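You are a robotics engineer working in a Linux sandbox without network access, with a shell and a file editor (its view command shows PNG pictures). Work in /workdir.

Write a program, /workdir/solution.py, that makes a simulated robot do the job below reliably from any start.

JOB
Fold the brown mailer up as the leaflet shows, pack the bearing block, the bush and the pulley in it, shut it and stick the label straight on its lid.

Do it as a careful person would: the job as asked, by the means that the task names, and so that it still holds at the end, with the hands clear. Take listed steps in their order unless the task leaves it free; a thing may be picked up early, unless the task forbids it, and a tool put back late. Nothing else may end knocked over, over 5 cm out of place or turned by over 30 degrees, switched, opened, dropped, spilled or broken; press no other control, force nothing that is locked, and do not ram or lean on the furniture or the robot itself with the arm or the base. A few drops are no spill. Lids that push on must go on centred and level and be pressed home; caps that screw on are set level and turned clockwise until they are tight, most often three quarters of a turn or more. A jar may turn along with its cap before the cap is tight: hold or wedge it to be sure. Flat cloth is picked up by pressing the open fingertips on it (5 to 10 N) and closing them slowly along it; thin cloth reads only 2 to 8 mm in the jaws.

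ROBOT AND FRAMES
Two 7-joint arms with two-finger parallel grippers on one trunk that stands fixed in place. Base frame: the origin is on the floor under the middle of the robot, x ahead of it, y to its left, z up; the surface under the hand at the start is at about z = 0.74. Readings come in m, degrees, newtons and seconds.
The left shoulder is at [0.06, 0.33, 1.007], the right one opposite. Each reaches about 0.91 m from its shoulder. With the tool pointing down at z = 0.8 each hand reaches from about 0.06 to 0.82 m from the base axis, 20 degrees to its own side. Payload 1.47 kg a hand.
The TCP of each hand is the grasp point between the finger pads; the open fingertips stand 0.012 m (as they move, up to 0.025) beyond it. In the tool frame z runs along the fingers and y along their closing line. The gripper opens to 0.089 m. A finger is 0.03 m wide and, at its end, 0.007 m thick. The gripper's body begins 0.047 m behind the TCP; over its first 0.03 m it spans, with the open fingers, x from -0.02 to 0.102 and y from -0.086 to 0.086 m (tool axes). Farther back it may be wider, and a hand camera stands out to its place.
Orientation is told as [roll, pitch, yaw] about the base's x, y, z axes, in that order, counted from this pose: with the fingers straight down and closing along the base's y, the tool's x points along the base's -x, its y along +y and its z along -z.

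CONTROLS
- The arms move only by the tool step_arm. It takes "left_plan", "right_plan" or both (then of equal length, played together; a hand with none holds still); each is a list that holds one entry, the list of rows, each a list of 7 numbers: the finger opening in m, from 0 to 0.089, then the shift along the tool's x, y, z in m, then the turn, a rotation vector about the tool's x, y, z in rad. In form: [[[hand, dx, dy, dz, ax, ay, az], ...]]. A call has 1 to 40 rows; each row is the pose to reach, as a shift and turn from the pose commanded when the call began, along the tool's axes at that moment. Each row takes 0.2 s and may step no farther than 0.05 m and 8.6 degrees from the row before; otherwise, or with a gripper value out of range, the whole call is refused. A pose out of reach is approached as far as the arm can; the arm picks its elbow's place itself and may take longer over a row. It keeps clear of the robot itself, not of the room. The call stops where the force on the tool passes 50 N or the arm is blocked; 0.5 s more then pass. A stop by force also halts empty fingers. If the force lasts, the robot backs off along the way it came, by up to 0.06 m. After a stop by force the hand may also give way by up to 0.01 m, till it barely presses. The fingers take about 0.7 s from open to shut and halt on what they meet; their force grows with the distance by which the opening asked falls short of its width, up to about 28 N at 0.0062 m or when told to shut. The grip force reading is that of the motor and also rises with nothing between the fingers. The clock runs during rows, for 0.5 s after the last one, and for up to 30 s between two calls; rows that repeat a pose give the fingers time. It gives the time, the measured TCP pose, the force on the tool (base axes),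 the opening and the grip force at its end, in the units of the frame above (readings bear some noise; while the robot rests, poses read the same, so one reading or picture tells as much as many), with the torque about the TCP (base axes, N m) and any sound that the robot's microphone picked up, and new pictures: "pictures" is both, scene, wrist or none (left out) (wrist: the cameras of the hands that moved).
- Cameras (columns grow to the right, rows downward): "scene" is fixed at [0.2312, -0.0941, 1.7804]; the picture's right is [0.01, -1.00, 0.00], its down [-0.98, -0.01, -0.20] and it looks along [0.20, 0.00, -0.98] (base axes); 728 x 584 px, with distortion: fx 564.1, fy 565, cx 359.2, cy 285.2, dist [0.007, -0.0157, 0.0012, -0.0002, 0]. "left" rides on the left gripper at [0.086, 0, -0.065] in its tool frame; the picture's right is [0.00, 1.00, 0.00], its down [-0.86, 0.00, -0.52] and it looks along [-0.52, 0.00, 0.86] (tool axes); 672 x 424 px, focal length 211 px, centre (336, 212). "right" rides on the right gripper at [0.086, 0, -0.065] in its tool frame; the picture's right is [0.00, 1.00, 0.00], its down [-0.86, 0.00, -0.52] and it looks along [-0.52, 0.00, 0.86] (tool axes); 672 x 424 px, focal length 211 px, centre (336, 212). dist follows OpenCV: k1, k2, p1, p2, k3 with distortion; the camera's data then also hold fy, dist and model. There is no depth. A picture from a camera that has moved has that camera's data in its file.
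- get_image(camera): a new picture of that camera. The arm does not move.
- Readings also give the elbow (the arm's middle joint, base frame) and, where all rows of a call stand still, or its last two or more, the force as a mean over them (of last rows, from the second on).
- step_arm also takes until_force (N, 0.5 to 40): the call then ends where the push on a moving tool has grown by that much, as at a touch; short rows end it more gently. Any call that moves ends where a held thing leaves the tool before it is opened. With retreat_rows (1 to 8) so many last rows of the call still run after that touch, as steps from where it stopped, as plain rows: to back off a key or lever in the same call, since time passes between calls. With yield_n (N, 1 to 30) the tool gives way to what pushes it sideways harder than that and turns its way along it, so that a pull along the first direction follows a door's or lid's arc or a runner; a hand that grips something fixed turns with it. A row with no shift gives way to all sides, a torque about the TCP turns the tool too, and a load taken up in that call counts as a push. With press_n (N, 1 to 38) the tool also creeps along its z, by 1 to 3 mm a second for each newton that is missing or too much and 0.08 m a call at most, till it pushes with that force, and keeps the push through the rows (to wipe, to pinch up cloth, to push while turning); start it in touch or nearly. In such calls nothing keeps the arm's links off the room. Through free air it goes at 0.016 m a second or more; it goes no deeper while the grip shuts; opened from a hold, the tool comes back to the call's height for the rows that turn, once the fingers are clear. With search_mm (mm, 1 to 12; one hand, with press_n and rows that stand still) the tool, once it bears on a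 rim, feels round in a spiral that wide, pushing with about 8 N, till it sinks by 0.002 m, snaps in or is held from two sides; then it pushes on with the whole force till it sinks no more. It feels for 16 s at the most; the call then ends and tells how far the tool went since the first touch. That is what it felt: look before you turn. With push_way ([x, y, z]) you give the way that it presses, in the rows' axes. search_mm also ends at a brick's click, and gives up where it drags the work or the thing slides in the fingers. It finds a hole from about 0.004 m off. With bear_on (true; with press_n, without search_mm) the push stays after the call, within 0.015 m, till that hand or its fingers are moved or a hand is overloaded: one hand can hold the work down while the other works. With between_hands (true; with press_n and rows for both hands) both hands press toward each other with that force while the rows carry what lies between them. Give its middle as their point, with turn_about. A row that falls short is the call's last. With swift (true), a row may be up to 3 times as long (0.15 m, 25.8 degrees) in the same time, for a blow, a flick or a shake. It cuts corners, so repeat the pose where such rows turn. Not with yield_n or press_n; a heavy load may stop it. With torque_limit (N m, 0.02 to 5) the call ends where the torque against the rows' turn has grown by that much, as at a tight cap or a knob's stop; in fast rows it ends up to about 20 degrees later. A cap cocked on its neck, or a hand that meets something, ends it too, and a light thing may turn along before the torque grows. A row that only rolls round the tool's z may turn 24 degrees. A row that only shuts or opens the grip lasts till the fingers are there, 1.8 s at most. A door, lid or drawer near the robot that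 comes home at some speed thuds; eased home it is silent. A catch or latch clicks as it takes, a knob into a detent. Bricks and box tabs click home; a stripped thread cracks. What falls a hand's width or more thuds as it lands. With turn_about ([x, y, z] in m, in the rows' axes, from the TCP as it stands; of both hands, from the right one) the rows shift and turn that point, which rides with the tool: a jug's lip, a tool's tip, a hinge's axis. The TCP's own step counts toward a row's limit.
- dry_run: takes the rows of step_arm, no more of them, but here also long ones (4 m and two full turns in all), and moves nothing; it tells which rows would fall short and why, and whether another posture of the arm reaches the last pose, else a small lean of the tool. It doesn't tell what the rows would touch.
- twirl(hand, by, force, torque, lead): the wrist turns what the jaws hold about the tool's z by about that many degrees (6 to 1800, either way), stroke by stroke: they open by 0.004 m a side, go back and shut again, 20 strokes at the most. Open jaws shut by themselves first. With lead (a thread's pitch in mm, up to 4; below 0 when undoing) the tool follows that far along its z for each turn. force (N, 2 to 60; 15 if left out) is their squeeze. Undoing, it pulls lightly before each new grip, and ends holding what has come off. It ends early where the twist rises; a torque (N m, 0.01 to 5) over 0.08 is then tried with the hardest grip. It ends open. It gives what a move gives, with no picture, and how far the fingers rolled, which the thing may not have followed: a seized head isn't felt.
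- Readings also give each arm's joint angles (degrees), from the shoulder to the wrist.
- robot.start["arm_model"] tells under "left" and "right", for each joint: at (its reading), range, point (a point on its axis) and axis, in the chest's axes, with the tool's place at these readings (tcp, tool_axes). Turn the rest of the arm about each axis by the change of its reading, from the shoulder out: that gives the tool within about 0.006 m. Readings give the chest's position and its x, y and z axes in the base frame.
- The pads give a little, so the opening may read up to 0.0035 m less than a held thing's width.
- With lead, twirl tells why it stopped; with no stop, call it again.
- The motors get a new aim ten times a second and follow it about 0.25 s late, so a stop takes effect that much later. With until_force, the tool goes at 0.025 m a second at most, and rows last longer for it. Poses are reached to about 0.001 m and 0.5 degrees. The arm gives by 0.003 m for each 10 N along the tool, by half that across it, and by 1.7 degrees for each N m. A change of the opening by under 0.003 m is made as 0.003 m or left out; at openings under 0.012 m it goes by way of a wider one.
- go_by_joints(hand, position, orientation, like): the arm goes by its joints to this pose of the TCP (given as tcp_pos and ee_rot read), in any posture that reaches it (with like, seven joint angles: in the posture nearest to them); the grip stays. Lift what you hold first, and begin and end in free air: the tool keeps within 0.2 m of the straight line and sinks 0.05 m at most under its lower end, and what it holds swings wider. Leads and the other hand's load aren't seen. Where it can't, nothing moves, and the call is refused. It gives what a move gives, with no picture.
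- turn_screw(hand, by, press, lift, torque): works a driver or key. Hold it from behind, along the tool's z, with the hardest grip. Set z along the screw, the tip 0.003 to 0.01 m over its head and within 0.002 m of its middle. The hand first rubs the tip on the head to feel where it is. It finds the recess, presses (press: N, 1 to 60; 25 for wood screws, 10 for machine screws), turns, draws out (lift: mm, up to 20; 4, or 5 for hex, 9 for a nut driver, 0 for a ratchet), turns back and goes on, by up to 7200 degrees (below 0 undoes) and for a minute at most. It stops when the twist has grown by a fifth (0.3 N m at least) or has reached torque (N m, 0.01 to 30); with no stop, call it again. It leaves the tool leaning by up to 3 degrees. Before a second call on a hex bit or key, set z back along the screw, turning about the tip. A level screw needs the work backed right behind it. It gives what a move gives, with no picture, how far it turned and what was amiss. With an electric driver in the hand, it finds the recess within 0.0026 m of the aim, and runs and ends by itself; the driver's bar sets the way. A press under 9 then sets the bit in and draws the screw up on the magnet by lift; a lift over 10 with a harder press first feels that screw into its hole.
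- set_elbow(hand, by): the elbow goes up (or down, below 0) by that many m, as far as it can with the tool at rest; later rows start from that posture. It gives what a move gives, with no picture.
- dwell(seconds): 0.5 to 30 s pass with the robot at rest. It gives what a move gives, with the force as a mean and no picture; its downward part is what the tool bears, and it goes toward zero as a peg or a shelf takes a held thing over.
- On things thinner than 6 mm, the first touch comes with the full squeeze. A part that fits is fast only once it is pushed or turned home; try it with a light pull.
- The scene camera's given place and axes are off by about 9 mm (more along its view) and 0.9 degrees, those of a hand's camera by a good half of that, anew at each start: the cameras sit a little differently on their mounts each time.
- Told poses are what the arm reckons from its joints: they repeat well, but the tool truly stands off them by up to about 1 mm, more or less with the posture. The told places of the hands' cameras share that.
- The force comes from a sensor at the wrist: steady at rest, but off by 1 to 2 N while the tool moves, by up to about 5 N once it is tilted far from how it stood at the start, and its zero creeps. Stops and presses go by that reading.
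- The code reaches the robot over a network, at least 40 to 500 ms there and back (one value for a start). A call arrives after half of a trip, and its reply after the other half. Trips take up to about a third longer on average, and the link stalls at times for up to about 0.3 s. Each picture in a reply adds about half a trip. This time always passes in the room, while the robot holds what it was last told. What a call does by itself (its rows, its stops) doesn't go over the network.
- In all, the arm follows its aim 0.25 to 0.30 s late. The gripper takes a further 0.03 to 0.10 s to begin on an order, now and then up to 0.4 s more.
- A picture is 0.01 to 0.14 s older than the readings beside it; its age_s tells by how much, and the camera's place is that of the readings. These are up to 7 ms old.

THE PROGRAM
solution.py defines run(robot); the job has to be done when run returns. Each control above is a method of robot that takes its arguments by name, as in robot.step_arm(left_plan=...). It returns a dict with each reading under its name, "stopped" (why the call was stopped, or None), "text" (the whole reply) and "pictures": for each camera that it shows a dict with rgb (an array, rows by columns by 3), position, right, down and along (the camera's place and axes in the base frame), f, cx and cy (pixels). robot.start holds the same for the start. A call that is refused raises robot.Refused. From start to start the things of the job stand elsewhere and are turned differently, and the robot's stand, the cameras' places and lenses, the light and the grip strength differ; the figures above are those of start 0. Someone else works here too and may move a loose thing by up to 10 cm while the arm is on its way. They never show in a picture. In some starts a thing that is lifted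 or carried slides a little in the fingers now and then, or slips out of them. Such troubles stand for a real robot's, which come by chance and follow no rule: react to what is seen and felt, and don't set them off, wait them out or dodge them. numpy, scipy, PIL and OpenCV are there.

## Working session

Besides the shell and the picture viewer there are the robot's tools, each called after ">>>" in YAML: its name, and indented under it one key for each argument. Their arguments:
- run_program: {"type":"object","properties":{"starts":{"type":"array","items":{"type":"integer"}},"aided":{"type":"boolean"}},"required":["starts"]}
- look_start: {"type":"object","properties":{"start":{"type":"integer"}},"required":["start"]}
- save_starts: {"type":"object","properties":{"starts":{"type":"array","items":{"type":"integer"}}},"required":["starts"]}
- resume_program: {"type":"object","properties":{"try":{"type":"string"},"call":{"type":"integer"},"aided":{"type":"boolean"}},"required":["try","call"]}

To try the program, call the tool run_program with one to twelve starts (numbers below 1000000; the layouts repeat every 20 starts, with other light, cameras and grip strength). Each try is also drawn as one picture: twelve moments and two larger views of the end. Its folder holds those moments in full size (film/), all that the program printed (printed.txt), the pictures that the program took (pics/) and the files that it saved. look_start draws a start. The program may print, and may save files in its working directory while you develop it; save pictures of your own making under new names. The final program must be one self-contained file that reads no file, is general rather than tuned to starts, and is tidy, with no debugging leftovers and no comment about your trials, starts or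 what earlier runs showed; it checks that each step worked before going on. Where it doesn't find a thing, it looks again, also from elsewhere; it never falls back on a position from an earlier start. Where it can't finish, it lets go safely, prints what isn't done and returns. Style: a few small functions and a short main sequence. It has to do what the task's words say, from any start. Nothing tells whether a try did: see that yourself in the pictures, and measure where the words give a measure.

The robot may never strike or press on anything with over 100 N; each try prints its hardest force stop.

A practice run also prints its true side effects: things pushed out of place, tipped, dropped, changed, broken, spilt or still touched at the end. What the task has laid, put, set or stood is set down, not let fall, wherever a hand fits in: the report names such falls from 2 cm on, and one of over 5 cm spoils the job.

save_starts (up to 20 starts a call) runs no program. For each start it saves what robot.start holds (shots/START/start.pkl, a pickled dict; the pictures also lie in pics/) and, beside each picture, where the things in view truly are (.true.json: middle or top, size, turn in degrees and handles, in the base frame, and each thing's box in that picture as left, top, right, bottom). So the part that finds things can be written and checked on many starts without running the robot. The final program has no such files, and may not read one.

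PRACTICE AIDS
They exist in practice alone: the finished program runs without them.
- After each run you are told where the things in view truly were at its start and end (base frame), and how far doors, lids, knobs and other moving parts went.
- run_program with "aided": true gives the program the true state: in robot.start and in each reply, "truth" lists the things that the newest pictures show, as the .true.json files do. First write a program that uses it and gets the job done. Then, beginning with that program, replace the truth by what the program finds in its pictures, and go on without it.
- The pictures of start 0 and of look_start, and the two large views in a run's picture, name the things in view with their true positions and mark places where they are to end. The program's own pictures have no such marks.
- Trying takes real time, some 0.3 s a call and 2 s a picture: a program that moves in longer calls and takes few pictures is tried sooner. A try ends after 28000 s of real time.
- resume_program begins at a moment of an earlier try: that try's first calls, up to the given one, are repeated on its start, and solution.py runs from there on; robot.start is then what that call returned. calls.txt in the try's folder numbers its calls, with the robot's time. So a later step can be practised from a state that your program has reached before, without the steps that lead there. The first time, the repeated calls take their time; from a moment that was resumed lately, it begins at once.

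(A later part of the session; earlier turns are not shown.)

```bash
cd /workdir && wc -l src/*.py && cat src/a_head.py src/b_motion.py
```

```text
   45 src/a_head.py
  237 src/b_motion.py
  293 src/c_see.py
  189 src/d_place.py
  259 src/e_fold.py
  124 src/f_pack.py
   85 src/g_lid.py
  116 src/h_label.py
   28 src/i_main.py
 1376 total
"""Fold a cardboard mailer, pack three parts in it, shut it and label it.

Lengths are in mm and angles in degrees. The mailer's frame has its origin on the table under the
middle of the base panel, x along the box and y toward the lid. A stance is seven numbers: the
place of the fingertips, the turn of the hand, its lean along x and y, and the finger opening.
"""
import re
from contextlib import suppress
from itertools import takewhile

import cv2
import numpy as np
from scipy.optimize import least_squares
from scipy.spatial.transform import Rotation

TABLE = 740.0
REACH = 695.0  # of a wrist from its shoulder
OUTWARD, AHEAD, INWARD = 0.0, -90.0, -180.0  # where the hand's camera stands out
DOWN = np.diag([-1.0, 1.0, -1.0])


class Trouble(Exception):
    """A step did not work."""


def vec(*values):
    return np.array(values, float)


def heading(angle):
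    return vec(np.cos(np.radians(angle)), np.sin(np.radians(angle)))


def rotation(axis, angle):
    return cv2.Rodrigues(np.radians(angle) * np.asarray(axis, float))[0]


def turned(xy, angle):
    return np.asarray(xy, float) @ rotation((0, 0, 1), angle)[:2, :2].T


def wrap(angle, period=360.0):
    return (angle + period / 2) % period - period / 2


# ---------------------------------------------------------------- moving the arms

def tip_length(opening):
    """How far the fingertips stand beyond the TCP."""
    return np.sqrt(55.0 ** 2 - (opening / 2 - 8.9) ** 2) - 29.77


def tool_pose(stance):
    """TCP and tool axes of a stance in the base frame."""
    axes = rotation((-stance[5], stance[4], 0), 1) @ rotation((0, 0, 1), stance[3]) @ DOWN
    return stance[:3] - axes[:, 2] * tip_length(stance[6]), axes


def natural_joints(side, stance):
    """Joint angles of an unswung posture that comes near a stance."""
    tcp, axes = tool_pose(stance)
    wrist = tcp - 250 * axes[:, 2] - vec(60, -330 * side, 0)
    bearing = np.degrees(np.arctan2(wrist[1], wrist[0]))
    return [side * bearing, 0, 0, 115, 0, 65, np.clip(side * (bearing - stance[3]) - 180, -170, 170)]


def row_count(change, step):
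    """How many rows a change of stance takes."""
    lean = np.hypot(*change[4:6])
    shift = np.linalg.norm(change[:3]) + 0.45 * lean + 0.3 * abs(change[6])
    only_rolls = np.abs(np.delete(change, 3)).max() < 1e-6
    return int(max(shift / step, np.hypot(change[3], lean) / (23 if only_rolls else 8.2)) - 1e-6) + 1


class Hand:
    def __init__(self, rig, name):
        self.rig, self.name = rig, name
        self.side = 1 if name == 'right' else -1
        self.shoulder = vec(60, -330 * self.side)
        turn = -self.side * (rig.reply[name + '_joint angles'][6] + 180)
        self.stance = vec(0, 0, 0, turn, 0, 0, np.clip(self.opening(), 0, 89))
        self.zero, self.mount, self.white = np.zeros(3), np.zeros(6), None
        self.resync()

    def measured(self):
        reply = self.rig.reply
        axes = Rotation.from_euler('xyz', reply[self.name + '_ee_rot'], degrees=True).as_matrix() @ DOWN
        back = -axes[:, 2]
        lean = back[:2] / np.sinc(np.arccos(min(back[2], 1)) / np.pi) * 180 / np.pi
        flat = rotation((lean[1], -lean[0], 0), 1) @ axes @ DOWN
        turn = self.stance[3] + wrap(np.degrees(np.arctan2(flat[1, 0], flat[0, 0])) - self.stance[3])
        tip = 1000 * vec(*reply[self.name + '_tcp_pos']) - back * tip_length(self.stance[6])
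        return np.r_[tip, turn, lean, self.stance[6]]

    def resync(self):
        self.stance = self.measured()

    def force(self):
        reply = self.rig.reply
        return vec(*reply.get(self.name + '_mean force', reply[self.name + '_force'])) - self.zero

    def opening(self):
        return 1000 * self.rig.reply[self.name + '_opening']

    def holds(self):
        return self.opening() > self.stance[6] + 3

    def solids(self):
        """The corners of generous shapes round each finger and round the gripper's body."""
        tcp, axes = tool_pose(self.stance)
        pad, tip = self.opening() / 2, tip_length(self.opening())
        finger = vec(*[(x, y, z) for x in (-22, 22) for y, z in ((pad - 6, tip + 6), (pad + 14, tip + 6), (pad / 2 - 6, -55), (pad + 60, -55))])
        body = np.mgrid[-45:46:90, -55:56:110, -400:-39:360].reshape(3, -1).T
        return tcp + vec(finger, finger * (1, -1, 1), body) @ axes.T

    def shifted(self, x=0, y=0, z=0, opening=None):
        stance = self.stance + vec(x, y, z, 0, 0, 0, 0)
        stance[6] = stance[6] if opening is None else opening
        return stance

    def rows(self, ways, step=45.0):
        """Rows along stances; a way is a stance, or a stance with the longest step toward it."""
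        rows, last = [], self.stance
        for way in ways:
            goal, longest = way if isinstance(way, tuple) else (way, step)
            rows += list(np.linspace(last, goal, row_count(goal - last, longest) + 1)[1:])
            last = goal
        return rows

    def go(self, *ways, step=45.0, rest=0, **options):
        rows = self.rows(ways, step)
        return self.rig.play({self: rows + [(rows or [self.stance])[-1]] * rest}, **options)

    def jump(self, stance):
        """Go by the joints, which also brings the arm back to an unswung posture."""
        tcp, axes = tool_pose(np.r_[stance[:6], self.stance[6]])
        self.rig.order(
            self.rig.robot.go_by_joints, hand=self.name, position=(tcp / 1000).tolist(),
            orientation=Rotation.from_matrix(axes @ DOWN).as_euler('xyz', degrees=True).tolist(),
            like=[float(q) for q in natural_joints(self.side, stance)])
        self.stance = np.r_[stance[:6], self.stance[6]]

    def give(self, force):
        """How far the arm yields to a force on the fingertips."""
        reach = self.stance[:2] - self.shoulder
        axes = rotation((0, 0, 1), np.degrees(np.arctan2(reach[1], reach[0])))
        far = np.linalg.norm(reach) / 500
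        return axes @ vec((0.68, 0, 0.36 * far), (0, 0.7 * far ** 2, 0), (0.36 * far, 0, 0.68 * far)) @ axes.T @ force

    def tare(self):
        self.zero = self.zero + self.force()

    def bear(self, force, within):
        """Lean on what the fingertips touch until it pushes back with this force."""
        touch = self.stance[:3]
        for _ in range(4):
            missing = force - self.force()
            if np.linalg.norm(missing) < within:
                return
            self.go(self.shifted(*-self.give(missing)), step=4, rest=2)
            if np.linalg.norm(self.measured()[:3] - touch) > 9:
                raise Trouble('the fingertips found no hold')

    def pushing(self, stance, down):
        """The stance to ask for so that the fingertips press down there with this force."""
        return stance - np.r_[self.give(vec(0, 0, down)), 0, 0, 0, 0]

    def back_off(self):
        """Take the load off, let go and draw the fingers back along their length."""
        touch = np.r_[self.measured()[:3], self.stance[3:]]
        touch[6] = max(touch[6], 18 * (self.opening() > 1.5))
        back = -tool_pose(touch)[1][:, 2]
        way = np.clip((TABLE + 100 - touch[2]) / max(back[2], 0.1), 0, 110)
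        self.go((touch, 10), touch + np.r_[way * back, 0, 0, 0, 0], step=30)

    def astray(self):
        """Whether the elbow has wandered far from its natural place, or the tool from its stance."""
        return abs(self.rig.reply[self.name + '_joint angles'][2]) > 50 or np.abs(self.measured() - self.stance).max() > 1.5


class Rig:
    def __init__(self, robot):
        self.robot, self.reply, self.clicks = robot, robot.start, 0
        self.hands = self.left, self.right = Hand(self, 'left'), Hand(self, 'right')

    def other(self, hand):
        return self.left if hand is self.right else self.right

    def order(self, control, **arguments):
        try:
            self.reply = control(**arguments)
        except self.robot.Refused as refusal:
            raise Trouble(f'a move was refused: {refusal}')

    def together(self, *ways, **options):
        """Move both hands in step; a way is their stances, or these with the longest step toward them."""
        plans = {hand: [hand.stance] for hand in self.hands}
        for way in ways + ways[-1:]:
            stances, step = way if isinstance(way, tuple) else (way, 45)
            count = max(row_count(stances[hand] - plans[hand][-1], step) for hand in self.hands)
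            for hand, rows in plans.items():
                rows += list(np.linspace(rows[-1], stances[hand], count + 1)[1:])
        return self.play({hand: rows[1:] for hand, rows in plans.items()}, **options)

    def play(self, plans, **options):
        """Play rows for one hand or both. Tells whether the call ended at a touch."""
        length = max(len(rows) for rows in plans.values())
        plans = {hand: rows + (rows or [hand.stance])[-1:] * (length - len(rows)) for hand, rows in plans.items()}
        done = 0
        while done < length:
            call = {}
            for hand, rows in plans.items():
                tcp, axes = tool_pose(hand.stance)
                call[hand.name + '_plan'] = [[
                    [row[6] / 1000, *(axes.T @ (pose[0] - tcp) / 1000), *Rotation.from_matrix(axes.T @ pose[1]).as_rotvec()]
                    for row, pose in ((row, tool_pose(row)) for row in rows[done:done + 40])]]
            call = {key: np.array(plan).tolist() for key, plan in call.items()}
            self.order(self.robot.step_arm, **call, **options)
            self.clicks += ' '.join(re.findall('heard:.*', self.reply['text'])).count('click')
            stopped = self.reply['stopped'] or ''
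            short = 'out of reach' in self.reply['text']
            found = re.search(r'row (\d+)', self.reply['text']) if stopped or short else None
            done = done + int(found.group(1)) if found else min(done + 40, length)
            for hand, rows in plans.items():
                hand.stance = rows[done - 1].copy()
            if 'held thing left' in stopped:  # a stop also takes the load off the idle hand
                plans = {hand: plans.get(hand, [hand.stance] * length) for hand in self.hands}
            for hand in self.hands if stopped else plans if short else ():
                hand.resync()
            if short:
                raise Trouble('a pose is out of reach')
            if 'held thing left' in stopped:
                done -= 1
            elif stopped and 'until_force' in options and 'limit' not in stopped:
                return True
            elif stopped:
                raise Trouble('the arm was stopped: ' + stopped)
        return False


class Frame:
    """A place and a turn on the table. For a hand, x counts toward that hand's own side."""

    def __init__(self, *pose):
        self.pose = vec(*pose)

    @property
    def origin(self):
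        return self.pose[:2]

    @property
    def yaw(self):
        return self.pose[2]

    def local(self, xy):
        return turned(xy - self.origin, -self.yaw)

    def point(self, x, y, z=0.0):
        return np.r_[self.origin + turned((x, y), self.yaw), TABLE + z]

    def direction(self, hand, x, y):
        return np.r_[turned((-hand.side * x, y), self.yaw), 0]

    def stance(self, hand, x, y, z, turn, lean=(0, 0), opening=0):
        """The stance whose lowest fingertip corner is at height z; far out, the hand leans to get there."""
        stance = np.r_[self.point(-hand.side * x, y, z), wrap(self.yaw - 90) - hand.side * (270 + turn),
                       self.direction(hand, *lean)[:2], opening]
        reach = stance[:2] + 4.3 * stance[4:6] - hand.shoulder
        stance[4:6] -= reach * max(0.0, 1 - REACH / np.linalg.norm(reach)) / 4.3
        stance[2] += np.abs(tool_pose(stance)[1][2, :2]) @ (15, 7 + opening / 2)
        return stance

    def centred(self, hand, x, y, z, *rest):
        """The stance with the point between the fingertips at height z."""
        stance = self.stance(hand, x, y, z, *rest)
        stance[2] = TABLE + z
        return stance

    def padded(self, hand, x, z, opening, lean, finger):
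        """The stance with the tip of the outer (1) or inner (-1) finger's pad at x and z."""
        x, z = vec(x, z) - finger * opening / 2 * heading(-lean)
        return self.centred(hand, x, 0, z, AHEAD, (lean, 0), opening)
```

```bash
cd /workdir && cat src/c_see.py
```

```text
# ---------------------------------------------------------------- seeing

PLAN = np.mgrid[120:900:2.0, -720:780:2.0].transpose(1, 2, 0)  # the places that a plan of the table shows
MOUNT = vec(4, 4, 4, 0.5, 0.5, 0.5)  # how far a camera may sit from its told place and axes


def sample(image, pixels, outside=0.0):
    return cv2.remap(image.astype('f4'), pixels.astype('f4'), None, cv2.INTER_LINEAR, borderValue=outside)


class View:
    """A picture of a hand's camera, with its colours counted against that of the table."""

    def __init__(self, hand, picture):
        self.hand, self.focal, self.centre = hand, picture['f'], vec(picture['cx'], picture['cy'])
        self.position = 1000 * vec(*picture['position'])
        self.axes = vec(picture['right'], picture['down'], picture['along'])
        rgb = picture['rgb'].astype('f4')
        if hand.white is None:
            table = sample(rgb, self.pixels(np.insert(PLAN[140:290, 135:610], 2, TABLE, -1))).reshape(-1, 3)
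            hand.white = np.median(table[table[:, 2] >= np.percentile(table[:, 2], 60)], 0)
        self.light = rgb[..., 2] / hand.white[2]
        red, green, blue = np.log(cv2.GaussianBlur(rgb / hand.white, (0, 0), 0.8) + 0.03).transpose(2, 0, 1)
        warm, yellow = red - green, green - blue
        self.card = (warm > 0.03) & (warm < 0.35) & (warm + yellow > 0.2) & (yellow < 0.5)
        self.dark = (red < np.log(0.52)) & (green < np.log(0.6)) & ~self.card
        self.bare = (np.abs([warm, yellow, warm + yellow]).max(0) < 0.2) & ~self.dark
        self.colours = {'blue': (warm + yellow < -0.8) & (yellow < -0.3), 'red': warm > 0.7,
                        'brass': (yellow > 0.55) & (warm > 0.05) & (warm < 0.5)}
        self.clear = ~self.hidden()

    def hidden(self):
        """The pixels that the robot's own hands take up."""
        fingers = self.cover([finger for hand in self.hand.rig.hands for finger in hand.solids()[:2]])
        bodies = self.cover(self.hand.rig.other(self.hand).solids()[2:])
        bodies[int(1.75 * self.centre[1]):] = 1
        return (fingers & self.dark | bodies) > 0

    def pixels(self, points):
        local = ((points - self.position) @ self.axes.T - self.hand.mount[:3]) @ rotation(self.hand.mount[3:], 1)
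        return self.centre + self.focal * local[..., :2] / np.maximum(local[..., 2:], 20)

    def cover(self, solids):
        """The pixels that convex solids, given by their corners, take up."""
        mask = np.zeros(self.light.shape, 'u1')
        for corners in self.pixels(np.asarray(solids)):
            cv2.fillConvexPoly(mask, cv2.convexHull(np.rint(8 * corners).astype('i4')), 1, shift=3)
        return mask

    def outline(self, solids):
        """Points on the silhouette of solids, as weights of their corners, and its normals there."""
        corners = self.pixels(solids)
        ahead = (solids - self.position) @ self.axes[2] > 30
        weights, normals = [np.zeros((0, *ahead.shape))], [np.zeros((0, 2))]
        for index, points in enumerate(corners):
            hull = cv2.convexHull(points.astype('f4'), returnPoints=False).ravel()
            for a, b in zip(hull, np.roll(hull, -1)):
                along = points[b] - points[a]
                count = int(min(np.linalg.norm(along) / 5, 40) * ahead[index, [a, b]].all())
                if count:
                    weights.append(np.zeros((count, *ahead.shape)))
                    weights[-1][:, index, [a, b]] = np.linspace((1, 0), (0, 1), 2 * count + 1)[1::2]
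                    normals.append(np.tile(vec(along[1], -along[0]) / np.linalg.norm(along), (count, 1)))
        weights, normals = np.concatenate(weights).reshape(-1, ahead.size), np.concatenate(normals)
        if not len(normals):
            return weights, normals
        beside = (weights @ corners.reshape(-1, 2))[:, None] + normals[:, None] * vec(2, 5)[:, None]
        free = sample(self.cover(solids) | ~self.clear, beside, 1).max(1) < 0.5
        return weights[free], normals[free]

    def edges(self, thing, reach):
        """Match the silhouette of a thing with the edges that lie within so many pixels of it."""
        solids = thing.solids()
        weights, normals = self.outline(solids)
        points = weights @ self.pixels(solids).reshape(-1, 2)
        if not len(points):
            return weights, normals, points
        offsets = np.arange(-reach - 2.5, reach + 2.6, 0.5)
        across = points[:, None] + normals[:, None] * offsets[:, None]
        light, inside, outside = (sample(image, across) for image in thing.contrast(self))
        rise = cv2.GaussianBlur(light[:, 6:-4] - light[:, 4:-6], (5, 1), 1)
        rows, best = np.arange(len(rise)), np.argmax(rise * inside[:, :-10] * outside[:, 10:], 1)
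        before, peak, after = (rise[rows, np.clip(best + step, 0, rise.shape[1] - 1)] for step in (-1, 0, 1))
        found = (peak > 0.06) & (peak > np.maximum(before, after)) & (inside[rows, best] * outside[rows, best + 10] > 0.5)
        offset = offsets[best + 5] + 0.25 * (after - before) / np.maximum(2 * peak - before - after, 1e-6)
        return weights[found], normals[found], (points + normals * offset[:, None])[found]


def look(*hands):
    return [View(hand, hand.rig.robot.get_image(camera=hand.name)['pictures'][hand.name]) for hand in hands]


def fit_edges(thing, views, spread, hands=()):
    """Move a thing, and the cameras of these hands, till its silhouette lies on the pictures' edges.

    The spread tells how far each number of its pose may be off. Gives the share of each view's silhouette that fits.
    """
    states = [thing.pose] + [hand.mount for hand in hands]
    expected, spread = np.concatenate([thing.pose] + [0 * MOUNT] * len(hands)), np.concatenate([spread] + [MOUNT] * len(hands))
    free = spread > 0

    def misses(change):
        values = expected.copy()
        values[free] += change * spread[free]
        for state, part in zip(states, np.split(values, np.cumsum([len(state) for state in states]))):
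            state[:] = part
        solids = thing.solids()
        return [((weights @ view.pixels(solids).reshape(-1, 2) - targets) * normals).sum(1)
                for view, (weights, normals, targets) in zip(views, matches)]

    change = (np.concatenate(states) - expected)[free] / spread[free]
    for reach in (8, 6, 4, 2.5):
        matches = [view.edges(thing, reach) for view in views]
        change = least_squares(lambda c: np.concatenate([*misses(c), c]), change, loss='cauchy', f_scale=reach / 4, max_nfev=12).x
    return [(abs(miss) < 1).sum() / max(len(view.outline(thing.solids())[0]), 25) for view, miss in zip(views, misses(change))]


def plan_of(views, z, pick):
    """How many of the views show something at each place of the plan, as a share, at height z."""
    shown, seen = 0, 1e-3
    for view in views:
        pixels = view.pixels(np.insert(PLAN, 2, TABLE + z, -1))
        shown, seen = shown + sample(pick(view) & view.clear, pixels), seen + sample(view.clear, pixels)
    return shown / seen


def find_edge(views):
    """How far ahead the table begins."""
    table = plan_of(views, 0, lambda view: view.bare | view.card)[:200, 260:460]
    return PLAN[np.argmax(np.cumsum(0.4 - table.mean(1))), 0, 0]


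def find_part(views, name, z=8.0):
    """The frame of a part with y along its length, or None."""
    plan = plan_of(views, z, lambda view: view.colours[PARTS[name][0]]) > 0.4
    ground = plan_of(views, z, lambda view: view.bare | view.card)
    found = []
    for contour in cv2.findContours(plan.astype('u1'), cv2.RETR_EXTERNAL, cv2.CHAIN_APPROX_NONE)[0]:
        column, row = contour[:, 0].T
        middle, (width, length), angle = cv2.minAreaRect(PLAN[row, column].astype('f4'))
        around = ground[max(row.min() - 8, 0):row.max() + 8, max(column.min() - 8, 0):column.max() + 8]
        if 12 < min(width, length) and 24 < max(width, length) < 100 and around.mean() > 0.35:
            found.append((width * length, Frame(*middle, 90 + wrap(angle + 90 * (width > length) - 90, 180))))
    return max(found, key=lambda item: item[0])[1] if found else None


# ---------------------------------------------------------------- the mailer and the label

EAR = [(95, 57.5), (145, 57.5), (145, 99), (121, 113.5), (95, 113.5)]
PANELS = {  # what each hangs on, where its crease lies, and its corners where x > 0
    'base': (None, (0, 54), [(98.3, -54), (98.3, 54)]),
    'front wall': ('base', (0, -54), [(95, -54), (95, -117)]),
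    'back wall': ('base', (0, 54), [(95, 54), (95, 117)]),
    'lid': ('back wall', (0, 117), [(87, 117), (87, 221.5)]),
    'tuck': ('lid', (0, 221.5), [(82, 221.5), (82, 259), (76, 273), (62, 279)]),
    'front ear': ('front wall', (95, 0), [(x, -y) for x, y in EAR]),
    'back ear': ('back wall', (95, 0), EAR),
    'outer wall': ('base', (98.3, 0), [(98.3, -55), (161.4, -55), (161.4, 55), (98.3, 55)]),
    'ridge': ('outer wall', (161.4, 0), [(161.4, -55), (168.3, -55), (168.3, 55), (161.4, 55)]),
    'inner wall': ('ridge', (168.3, 0), [(168.3, -51), (229.5, -48), (229.5, 48), (168.3, 51)]),
    'wing': ('lid', (87, 0), [(87, 120), (105, 125), (120, 138), (133, 155), (140, 172), (140, 197), (87, 215)]),
}
FLAPS = [(name, side) for name, panel in PANELS.items() for side in ((1, -1) if panel[1][0] else (0,))]
BASE, FRONT, BACK, LID, TUCK = FLAPS[:5]
ROLL = vec((0, 0, 0), (0, 0, 20), (20, 0, 20), (42, 5, 40), (50, 10, 65), (51, 36, 75), (90, 90, 90))  # stages of a side flap


def side_flaps(side):
    return [(name, side) for name in ('outer wall', 'ridge', 'inner wall')]


def places(flaps):
    """Where the angles of these flaps stand in the mailer's pose."""
    return [3 + FLAPS.index(flap) for flap in flaps]


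def slab(name, side):
    """The corners of a panel of the flat blank, counted from the middle of the card's thickness."""
    corners = vec(*PANELS[name][2])
    corners = corners * (-side, 1) if side else np.r_[corners, corners * (-1, 1)]
    return vec(*[(x, y, z) for x, y in np.resize(corners, (8, 2)) for z in (-1.5, 1.5)])


class Mailer(Frame):
    """Its pose goes on with the angle of each flap; a flap is a panel's name and the side of the hand beside it."""
    slabs = [slab(*flap) for flap in FLAPS]

    def __init__(self, x, y, yaw):
        super().__init__(x, y, yaw, *[0] * len(FLAPS))
        self.loose = set()  # the flaps that are bent but not locked

    def __getitem__(self, flap):
        return self.pose[3 + FLAPS.index(flap)]

    def solids(self):
        placed = {(None, 0): (rotation((0, 0, 1), self.yaw), self.point(0, 0, 1.5))}
        for (name, side), angle in zip(FLAPS, self.pose[3:]):
            parent, (x, y), _ = PANELS[name]
            axes, origin = placed.get((parent, side)) or placed[parent, 0]
            crease = vec(-side * x, y, 0)
            fold = rotation((np.sign(y), side, 0), angle)
            placed[name, side] = axes @ fold, origin + axes @ (crease - fold @ crease)
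        return vec(*[corners @ placed[flap][0].T + placed[flap][1] for flap, corners in zip(FLAPS, self.slabs)])

    def contrast(self, view):
        """What rises from inside the silhouette to outside, what shows inside and what outside."""
        return view.light, view.card | view.dark, view.bare

    def search(self, views, indices, choices):
        """Take the values for these numbers of the pose at which it best covers the card in the views."""
        gains = [np.where(view.card, 1, np.where(view.dark, -0.1, -1)).astype('f4') * view.clear for view in views]
        expected = self.pose[indices]

        def gain(values):
            self.pose[indices] = values
            solids = self.solids()
            covers = [view.cover(solids) for view in views]
            covered = sum(cv2.mean(image, cover)[0] * cv2.countNonZero(cover) for image, cover in zip(gains, covers))
            return covered - 2 * np.abs(values - expected).sum()

        gain(max(choices, key=gain))

    def seek(self, views, span, turn):
        """Search so far round its present place, and then in ever finer steps."""
        for step in (48, 24, 12, 6, 3):
            shifts, turns = (step * np.arange(-count, count + 1) for count in (span // step, 4 * turn // step))
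            self.search(views, [0, 1, 2], [self.pose[:3] + (x, y, a / 4) for x in shifts for y in shifts for a in turns])
            span, turn = step, step / 4

    def scan(self, views, flap):
        """Search for the angle of a flap. With a bent back crease, the blank may rock over onto its lid."""
        angles = range(0, 125, 4)
        if flap == BACK:
            self.search(views, places([BASE, BACK]), [vec(0, a) for a in angles] + [vec(-a, a) for a in angles[2:12]])
        elif flap[0] == 'outer wall':
            self.search(views, places(side_flaps(flap[1])), np.linspace(ROLL[:-1], ROLL[1:], 4).reshape(-1, 3))
        else:
            self.search(views, places([flap]), [vec(a) for a in angles])

    def locate(self, views, worked=(), turn=36):
        """Find it anew, with the angles of the flaps just worked on. Tells whether it is clearly seen."""
        before = self.pose.copy()
        for flap in worked:
            self.scan(views, flap)
        self.seek(views, 144, turn)
        for flap in worked:
            self.scan(views, flap)
        seen = max(fit_edges(self, views, vec(10, 10, 4, *[6 * (flap in self.loose) for flap in FLAPS]))) > 0.25
        if not seen:
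            self.pose[:] = before
        return seen

    def bent(self, flaps, angle):
        """Note the angle at which flaps should now stand."""
        self.loose.update(flaps)
        self.pose[places(flaps)] = angle

    def locked(self, flaps):
        self.bent(flaps, 90)
        self.loose.difference_update(flaps)


class Label(Frame):
    """The label, with y toward its foot. Its pose goes on with the height of its middle and its slope along x."""

    def solids(self):
        cos, sin = heading(self.pose[4])
        return vec([self.point(x * cos, y, self.pose[3] + x * sin) for x in (-45, 45) for y in (-33, 33)])

    def contrast(self, view):
        return -view.light, view.bare, view.card | view.dark

    def fits(self, views, play=(0, 0)):
        """Move it onto its edges in the views, with this play in height and slope. Tells whether it is there."""
        return max(fit_edges(self, views, vec(9, 9, 5, *play))) > 0.3


def find_label(views, edge):
    """The label on its feeder, known by the feeder's dark top behind it, or None."""
    dark = (plan_of(views, 75, lambda view: view.dark) * (PLAN[..., 0] > edge + 20))[:, :380].astype('f4')
    found = []
    for yaw in range(40, 141, 4):
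        x, y = turned(np.mgrid[-150:151:2, -150:151:2].transpose(1, 2, 0), -yaw).transpose(2, 0, 1)
        label, top = (abs(x) < 45) & (abs(y) < 33), (abs(x) < 60) & (abs(y + 54) < 54)
        around = (abs(x) < 75) & (abs(y + 40) < 85) & ~top & ~label
        pattern = sum(weight * area / area.sum() for weight, area in ((1, top & ~label), (-0.6, label), (-0.6, around)))
        _, likeness, _, (column, row) = cv2.minMaxLoc(cv2.matchTemplate(dark, pattern.astype('f4'), cv2.TM_CCORR))
        found.append((likeness, *PLAN[row + 75, column + 75], yaw))
    likeness, *pose = max(found)
    label = Label(*pose, 75.5, 0)
    return label if likeness > 0.5 and label.fits(views) else None
```

```bash
cd /workdir && cat src/d_place.py src/e_fold.py
```

```text
# ---------------------------------------------------------------- trying a step till it has worked

def above(x, y):
    """A frame square to the robot, as near to this place as both hands easily come."""
    return Frame(np.clip(x, 400, 550), np.clip(y, -100, 150), 90)


def hover(hand, box, turn=OUTWARD, z=170):
    return above(*box.origin).stance(hand, 200, -20, z, turn, opening=89)


def stand_back(rig, box, turn=OUTWARD):
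    """Take both hands off the mailer, the one that bears least first, to where they see it."""
    low = [hand for hand in sorted(rig.hands, key=lambda hand: hand.force()[2]) if hand.stance[2] < TABLE + 100]
    try:
        for hand in low:
            hand.back_off()
    except Trouble:  # one arm may be in the other's way
        for hand in reversed(low):
            hand.back_off()
    rig.together({hand: np.r_[hover(hand, box, turn)[:6], hand.stance[6]] for hand in rig.hands},
                 {hand: hover(hand, box, turn) for hand in rig.hands})
    for hand in rig.hands:
        if hand.astray():
            with suppress(Trouble):
                hand.jump(hand.stance)
        hand.tare()


def inspect(rig, box, worked=()):
    """Stand back and find the mailer, from other places and in a wider search if need be."""
    for turn, search in ((OUTWARD, 36), (AHEAD, 36), (OUTWARD, 180), (AHEAD, 180)):
        try:
            stand_back(rig, box, turn)
        except Trouble as trouble:
            print(f'stand back: {trouble}')
            continue
        if box.locate(look(*rig.hands), worked, search):
            return
    raise Trouble('lost sight of the mailer')


def insist(rig, box, what, work, flaps=(), done=None, tries=5):
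    """Do some work on these flaps and look at the outcome, until it is done (or, with no such test, has met no trouble)."""
    for _ in range(tries):
        smooth = True
        try:
            work()
        except Trouble as trouble:
            print(f'{what}: {trouble}')
            smooth = False
        inspect(rig, box, flaps)
        if done() if done else smooth:
            return
    raise Trouble(f'could not {what}')


def moved(box, *hands, worked=(), by=7):
    """Look at the mailer again. Tells whether it no longer lies where it was seen."""
    before = box.pose[:3].copy()
    box.locate(look(*hands), worked)
    return np.linalg.norm((box.pose[:3] - before) * (1, 1, 2)) > by


def confirm(box, *hands, **options):
    if moved(box, *hands, **options):
        raise Trouble('the mailer has moved')


# ---------------------------------------------------------------- finding the things

HUB = (0.0, 37.0)  # middle of the smallest circle round the blank


def survey(rig):
    """Find the blank, and true the hands' cameras on it."""
    views = [View(hand, rig.reply['pictures'][hand.name]) for hand in rig.hands]
    box = Mailer(500, 0, 0)
    box.seek(views, 200, 180)
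    for height in (210, 260, 190):
        middle = above(*box.point(*HUB)[:2])
        for turn in (AHEAD, OUTWARD):
            rig.together({hand: middle.stance(hand, 150, 0, height, turn, opening=89) for hand in rig.hands})
            views += look(*rig.hands)
        box.seek(views[-4:], 200, 180)
        if min(fit_edges(box, views, np.r_[20, 20, 5, box.pose[3:]], rig.hands)) > 0.6:
            return box, views
        views = []
    raise Trouble('could not find the mailer')


def scout(hand, what, find):
    """Look for a thing from several places over the hand's side of the table."""
    for x, y, turn in ((450, 330, AHEAD), (560, 250, AHEAD), (420, 430, INWARD), (480, 330, OUTWARD), (450, 220, INWARD)):
        hand.go(hand.shifted(z=TABLE + 260 - hand.stance[2]), Frame(x, 0, 90).stance(hand, y, 0, 260, turn, opening=89), rest=2)
        found = find(look(hand))
        if found:
            return found
    raise Trouble(f'could not find the {what}')


# ---------------------------------------------------------------- bringing the blank into place

def course(box, goal, pivot):
    """Small steps that take the blank to the pivot, turn it there and take it on to the goal."""
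    turn = wrap(goal.yaw - box.yaw)
    marks = [np.r_[box.point(*HUB)[:2], 0]] + [np.r_[pivot, 0], np.r_[pivot, turn]] * int(abs(turn) > 15)
    marks.append(np.r_[goal.point(*HUB)[:2], turn])
    steps = [marks[0]]
    for start, end in zip(marks, marks[1:]):
        steps += list(np.linspace(start, end, int(np.linalg.norm((end - start) * (1, 1, 3)) / 9) + 2)[1:])
    return [Mailer(*(step[:2] - turned(HUB, box.yaw + step[2])), box.yaw + step[2]) for step in steps]


def drag(rig, box, place):
    """Press a hand on the middle of the blank and draw it toward a place."""
    def stance(xy, z, force=0):
        return hand.pushing(Frame(*xy, 90).stance(hand, 0, 0, z, AHEAD, opening=40), force)

    hub = box.point(*HUB)[:2]
    hand, other = sorted(rig.hands, key=lambda hand: hand.side * hub[1])
    other.go(hover(other, Frame(*min(hub, place, key=lambda xy: other.side * xy[1]), 90), z=200))
    hand.go(stance(hub, 130), stance(hub, 14), rest=1)
    confirm(box, other)
    hand.go((stance(hub, 3, 10), 5), (stance(place, 3, 10), 12), rest=1)
    box.pose[:2] += 0.8 * (place - hub)


def slide(rig, box, steps, pivot, edge):
    """Take the blank along its course as far as one grip allows.

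    The closed hands stand in opposite corners between an ear and a side flap, lower where these hang over the table's edge.
    """
    way = np.copysign(1, steps[-1].yaw - box.yaw)
    flip = 180 * (abs(wrap(box.yaw - 90 - 20 * way)) > 90)

    def corners(step, gap=0.0, z=-0.7):
        frame = Frame(*step.origin, step.yaw + flip)
        stances = {hand: frame.stance(hand, 154 + gap, hand.side * way * (72 + gap), z, AHEAD, (-12, 0)) for hand in rig.hands}
        return {hand: stance - vec(0, 0, np.interp(edge - stance[0], (30, 80), (0, 3)), 0, 0, 0, 0) for hand, stance in stances.items()}

    def at_ease(step):
        leans = [np.hypot(*stance[4:6]) for stance in corners(step).values()]
        return max(leans) < 17 and way * wrap(step.yaw + flip - 90) < 118

    steps = list(takewhile(at_ease, steps))
    if len(steps) < 2:
        return drag(rig, box, pivot)
    rig.together(corners(box, 12, 130), corners(box, 12, 14))
    confirm(box, *rig.hands)
    rig.together((corners(box, 12), 4), (corners(box), 4), *[corners(step) for step in steps + steps[-1:] * 3],
                 *[corners(steps[-1], 4, z) for z in (3, 110)])
    box.pose[:3] = steps[-1].pose[:3]


def make_room(rig, parts, steps, views):
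    """Set aside the parts that lie in the way of the blank or of the hands round it."""
    taken = [step.solids()[..., :2].reshape(-1, 2) for step in steps]
    taken.append([steps[-1].point(270, y)[:2] for y in (-170, 140)])
    hull = cv2.convexHull(np.concatenate(taken).astype('f4'))
    bare = cv2.erode((plan_of(views, 0, lambda view: view.bare) > 0.5).astype('u1'), np.ones((55, 55)))
    spots = [spot for spot in PLAN[::5, ::5][bare[::5, ::5] > 0] if spot[0] < 640 and spot[1] > steps[-1].origin[1]
             and cv2.pointPolygonTest(hull, tuple(spot), True) < -70]
    for name, part in parts.items():
        if cv2.pointPolygonTest(hull, tuple(part.origin), True) > -55:
            def cost(spot):
                nearest = min(np.linalg.norm(spot - other.origin) for other in parts.values() if other is not part)
                return np.linalg.norm(spot - part.origin) + 20 * max(105 - nearest, 0)

            if spots:
                set_aside(rig.left, parts, name, Frame(*min(spots, key=cost), 90))


def prepare(rig):
    """Find everything and bring the blank before the robot, lid toward it, with room to work."""
    box, views = survey(rig)
    edge = find_edge(views[-2:])
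    label = find_label(views, edge) or scout(rig.right, 'label', lambda views: find_label(views, edge))
    parts = {name: find_part(views, name) or scout(rig.left, name, lambda views: find_part(views, name)) for name in PARTS}
    feeder_side = max(label.point(x, y)[1] for x in (-60, 60) for y in (33, -110))
    goal = Frame(np.clip(470, edge + 125, edge + 245), max(feeder_side + 320, -10), 90)
    pivot = vec(np.clip(420, edge + 70, edge + 205), max(feeder_side + 270, 0))
    make_room(rig, parts, course(box, goal, pivot), views)
    inspect(rig, box)
    insist(rig, box, 'slide the blank into place', lambda: slide(rig, box, course(box, goal, pivot), pivot, edge), [],
           lambda: np.abs(goal.local(box.origin)).max() < 15 and abs(wrap(box.yaw - goal.yaw)) < 4, tries=10)
    return box, parts, label, edge


# ---------------------------------------------------------------- standing the front and back walls and their ears

def hold(hand, box, x, y, turn, lean, opening, force, brace=(0, 0), worked=()):
    """Press the card down at a place, braced against the other hand's push."""
    hand.go(*[box.stance(hand, x, y - aside, z, turn, lean, opening) for aside, z in ((25, 110), (0, 14))], rest=2)
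    hand.tare()
    hand.go(box.stance(hand, x, y, 2.5, turn, lean, opening), step=6)
    hand.bear(box.direction(hand, *brace) + vec(0, 0, force), 4)
    confirm(box, hand.rig.other(hand), worked=worked, by=12)


def lever(hand, box, stance, outward, force, angle, follow=1.0, step=49):
    """Lift a flap by the friction of the fingertips on its edge; stance(lift, out, up) follows that edge."""
    def push(lift):
        return force * (heading(lift)[0] * box.direction(hand, *outward) + vec(0, 0, heading(lift)[1]))

    hand.go(stance(0, 7, 90), stance(0, 7, 10), rest=2)
    hand.tare()
    hand.go((stance(0, 7, 0), 6), (stance(0, 0, 0), 2.5))
    hand.bear(push(0) + vec(0, 0, 1.8), 0.12 * force + 0.4)
    offset = hand.stance[:3] - stance(0, 0, 0)[:3] + hand.give(push(0))
    hand.go(*[stance(lift, 0, 0) + np.r_[offset - hand.give(push(follow * lift)), 0, 0, 0, 0]
              for lift in np.linspace(0, angle, int(angle / 10.5) + 2)[1:]], step=step)
    hand.go(stance(angle, 4, 4), stance(angle, 18, 10))


def pry(hand, box, crease, force, angle):
    """Lift the front edge of the blank about a crease, so that the crease keeps a first bend."""
    def stance(lift, out, up):
        reach, z = (117 + crease) * heading(lift)
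        return box.stance(hand, 32, crease - reach - 7 - out, z + up - 0.7, OUTWARD)

    hand.go(box.stance(hand, 120, -130, 130, OUTWARD))
    lever(hand, box, stance, (0, -1), force, angle)
    hand.go(box.stance(hand, 150, -110, 190, OUTWARD), hover(hand, box), rest=2)


def swing(length, angle):
    """Fingertip place (outward from the crease, height) that holds a wall at an angle."""
    cos, sin = heading(angle)
    if angle <= 90:
        return length * cos + 1.5 * sin + 13, max(2.0, length * sin - np.interp(angle, (45, 80), (30, 15)))
    proud = 1.5 + max(0.0, 6 * sin + 9 * cos)
    return (length - 15) * cos + proud * sin + 7, 1.5 + (length - 15) * sin - proud * cos


def sweep(hand, box, way, start, touch):
    """Swing the front (way -1) or back wall (way 1) as far over as it goes, and hold it there till the crease has set.

    touch(angle) tells at which x and how far from the crease the fingertips push.
    """
    def stance(angle, out=0.0, up=0.0):
        x, length = touch(angle)
        reach, z = swing(length, angle)
        return box.stance(hand, x, way * (54 + reach + out), z + up, OUTWARD, (12, 0))

    def arc(first, last):
        return [stance(angle) for angle in np.linspace(first, last, int(abs(last - first) / 9) + 2)]

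    hand.go(box.stance(hand, 210, way * (54 + swing(touch(start)[1], start)[0]), 150, OUTWARD),
            stance(start, 15, 70), stance(start, 15, 12), (stance(start, 8), 10), *arc(start, 126), *arc(126, 140), (stance(153), 5), step=30)
    hand.rig.order(hand.rig.robot.dwell, seconds=20)
    hand.go(*arc(144, 72), stance(72, 15), stance(72, 15, 40), box.stance(hand, 220, way * 90, 170, OUTWARD), step=35)


def fold_ear(hand, box, way):
    """Swing the ear of the front (way -1) or back wall (way 1) right round to that wall, on the hand's own side."""
    def stance(x, y, z=9):
        return box.stance(hand, x, way * y, z, AHEAD, (50, 0))

    hand.go(stance(190, 82, 90), stance(160, 82, 20), (stance(134, 82), 20),
            *[(stance(x, y), 15) for x, y in ((132, 62), (125, 46), (113, 33), (98, 23), (80, 20), (66, 25), (62, 31))], rest=2)
    hand.go(stance(66, 24), stance(90, 20), stance(120, 20, 30), stance(170, 20, 90), step=25)


def start_creases(worker, holder, box):
    if box[BACK] < 8:
        hold(holder, box, -15, 90, OUTWARD, (8, 6), 16, 28, (0, 3))
        pry(worker, box, 54, 8, 72)
        box.bent([BACK], 20)
        holder.back_off()
    hold(holder, box, -8, 30, OUTWARD, (8, 5), 10, 28, (0, 7), [BACK])
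    if box[BACK] < 8:
        raise Trouble('the back wall kept no bend')
    if box[FRONT] < 15:
        pry(worker, box, -54, 15, 68)
        box.bent([FRONT], 30)


def stand_walls(rig, box):
    def stand(hand, flap, way, touch):
        def work():
            hold(rig.other(hand), box, 187, 0, OUTWARD, (8, 0), 66, 28, worked=[flap])
            sweep(hand, box, way, max(box[flap] - 10, 14), touch)
            box.bent([flap], 82)

        insist(rig, box, f'stand the {flap[0]}', work, [flap], lambda: box[flap] >= 72)

    insist(rig, box, 'start the creases', lambda: start_creases(rig.left, rig.right, box), [BACK, FRONT],
           lambda: box[BACK] >= 12 and box[FRONT] >= 15)
    farther = rig.right if box.origin[1] > 30 else rig.left
    stand(farther, BACK, 1, lambda angle: [np.interp(angle, (126, 140), ends) for ends in ((110, 55), (158, 63))])
    stand(rig.left, FRONT, -1, lambda angle: (-60, 63))


def fold_ears(rig, box, hand):
    ears = {1: ('back ear', hand.side), -1: ('front ear', hand.side)}

    def work():
        hold(rig.other(hand), box, 35, -6, AHEAD, (8, 0), 20, 30)
        for way, ear in ears.items():
            fold_ear(hand, box, way)
            box.bent([ear], 88)

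    insist(rig, box, 'fold the ears in', work, ears.values(), lambda: min(box[ear] for ear in ears.values()) >= 60)


# ---------------------------------------------------------------- rolling the side walls in

def lift_flap(hand, box):
    """Bend the end of the side flap up, so that a finger fits under it."""
    def stance(lift, out, up):
        reach, z = 64.3 * heading(lift)
        return box.padded(hand, 166 + reach + out, z + up + 0.6, 24, 10, 1)

    hand.go(box.stance(hand, 240, 0, 120, AHEAD, opening=24))
    lever(hand, box, stance, (1, 0), 8, 54, 0.6, 12)
    hand.go(stance(0, 30, 60))


def roll_side(hand, box):
    """Raise the side flap from below, roll its end over the ears and take it between the fingers."""
    def outer(x, z, opening=36, lean=20):
        return box.padded(hand, x, z, opening, lean, 1)

    def rising(angle, radius=109):
        return outer(*(vec(98.3, 1.5) + radius * heading(angle)))

    def over(angle, opening, lean):
        return outer(*(vec(96.5, 71.3) + 47 * heading(angle)), opening, lean)

    def inner(x, z, opening, lean=0):
        return box.padded(hand, x, z, opening, lean, -1)

    hand.go(outer(240, 70), outer(236, 6), rest=1)
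    hand.go((rising(2, 125), 5), *[(rising(angle, radius), 10) for angle, radius in ((10, 121), (20, 117), (30, 113), (45, 109))],
            *[(rising(angle), 14) for angle in (55, 65, 75, 85, 95, 108)], rest=2)
    hand.go(over(150, 36, 25), over(175, 36, 30), over(175, 0, 30), outer(52, 76, 0, 0), inner(51, 77, 58, -3), step=10, rest=3)
    hand.go(inner(50, 55, 58), inner(60, 37, 42.5), step=10, rest=2)


def raise_side(hand, box):
    """Push a half-rolled side flap upright again and take it between the fingers."""
    def outer(angle, opening=75, lean=45, radius=45):
        return box.padded(hand, *(vec(101, 1.5) + radius * heading(angle)), opening, lean, 1)

    hand.go(outer(45, radius=170), outer(14, radius=125), outer(18, radius=95), rest=1)
    hand.go(*[outer(angle) for angle in (40, 55, 70, 80, 90)], outer(90, 58, 25), outer(90, 51, 0),
            box.padded(hand, 102.5, 37, 42.5, 0, 1), step=10, rest=2)


def draw_walls(hand, box):
    """Pull the front and back walls upright, so that their ears fit under a side wall's top.

    The fingers press on the tips of the ears on the hand's own side, and close as these go down.
    """
    def stance(z, opening, lean, force=0):
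        return hand.pushing(box.centred(hand, 98, 1, z, OUTWARD, (0, lean), opening), force)

    hand.go(stance(130, 46, -10), stance(90, 46, -8), rest=2)
    confirm(box, hand.rig.other(hand))
    hand.go(stance(90, 46, -8), stance(70, 46, -3), rest=2)
    hand.tare()
    for way in ((61, 46, -3, 3), (59, 39, -4, 6), (57, 32, -5, 9), (55, 25, -6, 12), (52, 18, -7, 17)):
        hand.go(stance(*way), rest=2)
    if hand.force()[2] < 8:
        raise Trouble('the fingers lost the ears')
    hand.back_off()
    hand.go(box.stance(hand, 110, -20, 120, AHEAD, opening=20))


def astride(hand, box, inner, outer, z, force=0, y=26):
    """The stance with a finger on either side of a side wall, leaning away from the lid."""
    return hand.pushing(box.stance(hand, (inner + outer) / 2, y, z, AHEAD, (0, -32), outer - inner), force)


def squeeze(hand, box, *ways, step=6):
    hand.go(*[astride(hand, box, *way) for way in ways], step=step, rest=2)


def flatten_side(hand, box):
    """Press the top of the side wall down over the ears."""
    squeeze(hand, box, (64, 101, 30, 0, 16), (70, 101, 19), (78, 101, 18))
    squeeze(hand, box, (78, 101, 13, 15), (68, 105, 10, 20), (66, 105, 9, 22))
    squeeze(hand, box, (67, 103, 14), (72, 101, 18))


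def seat_side(hand, box):
    """Press the inner wall home until its tabs click. They meet their slots only within a millimetre, so several gaps are tried."""
    for gap in (9, 10, 8, 9.5, 11, 7):
        pinch = 95 - gap / 2, 95 + gap / 2
        squeeze(hand, box, (84, 104, 19))
        squeeze(hand, box, (*pinch, 16))
        squeeze(hand, box, (*pinch, 12, 8), (*pinch, 10, 22), step=1.5)
        if hand.force()[2] < 12:
            raise Trouble('the side wall is not between the fingers')
        if hand.rig.clicks < 2:
            squeeze(hand, box, (88, 102, 10, 20), (88, 102, 12, 8), (*pinch, 10, 24), step=1.5)
        if hand.rig.clicks >= 2:
            return squeeze(hand, box, (88, 102, 9, 24))
    raise Trouble('the tabs did not click')


def hold_wall(hand, box):
    """Hold the mailer down by its finished side wall."""
    hand.go(box.stance(hand, 150, -10, 130, AHEAD, opening=45),
            *[astride(hand, box, *way) for way in ((70, 115, 90), (78, 108, 24), (92, 98.5, 20))], rest=1)
    hand.go(astride(hand, box, 92, 98.5, 8, 12), step=6, rest=2)
    confirm(box, hand.rig.other(hand))


def close_side(rig, box, hand, first):
    holder = rig.other(hand)
    flaps, ears = side_flaps(hand.side), [('front ear', hand.side), ('back ear', hand.side)]

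    def work():
        if first:
            draw_walls(holder, box)
            hold(holder, box, 35, -6, AHEAD, (8, 0), 20, 30)
        else:
            hold_wall(holder, box)
        outer, ridge, inner = box.pose[places(flaps)]
        if outer > 15:
            raise_side(hand, box)
        else:
            if outer + ridge + inner < 25:
                lift_flap(hand, box)
            box.bent(flaps, 50)
            roll_side(hand, box)
        try:
            flatten_side(hand, box)
            seat_side(hand, box)
        finally:  # a wall that is not locked would spring open and wedge between the fingers
            hand.go(np.r_[hand.measured()[:6], 40] + vec(0, 0, 8, 0, 0, 0, 0), hand.shifted(z=TABLE + 45 - hand.stance[2], opening=89), step=8)
        box.bent(flaps + ears + [FRONT, BACK], 90)

    rig.clicks = 0
    insist(rig, box, 'lock a side wall', work, flaps[:1] + [FRONT, BACK] * first, lambda: rig.clicks >= 2 and box[flaps[0]] > 80)
    box.locked(flaps + ears + [FRONT, BACK] * (not first))


def fold(rig, box):
    stand_walls(rig, box)
    for hand in rig.hands:
        fold_ears(rig, box, hand)
    close_side(rig, box, rig.left, first=True)
    close_side(rig, box, rig.right, first=False)
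```

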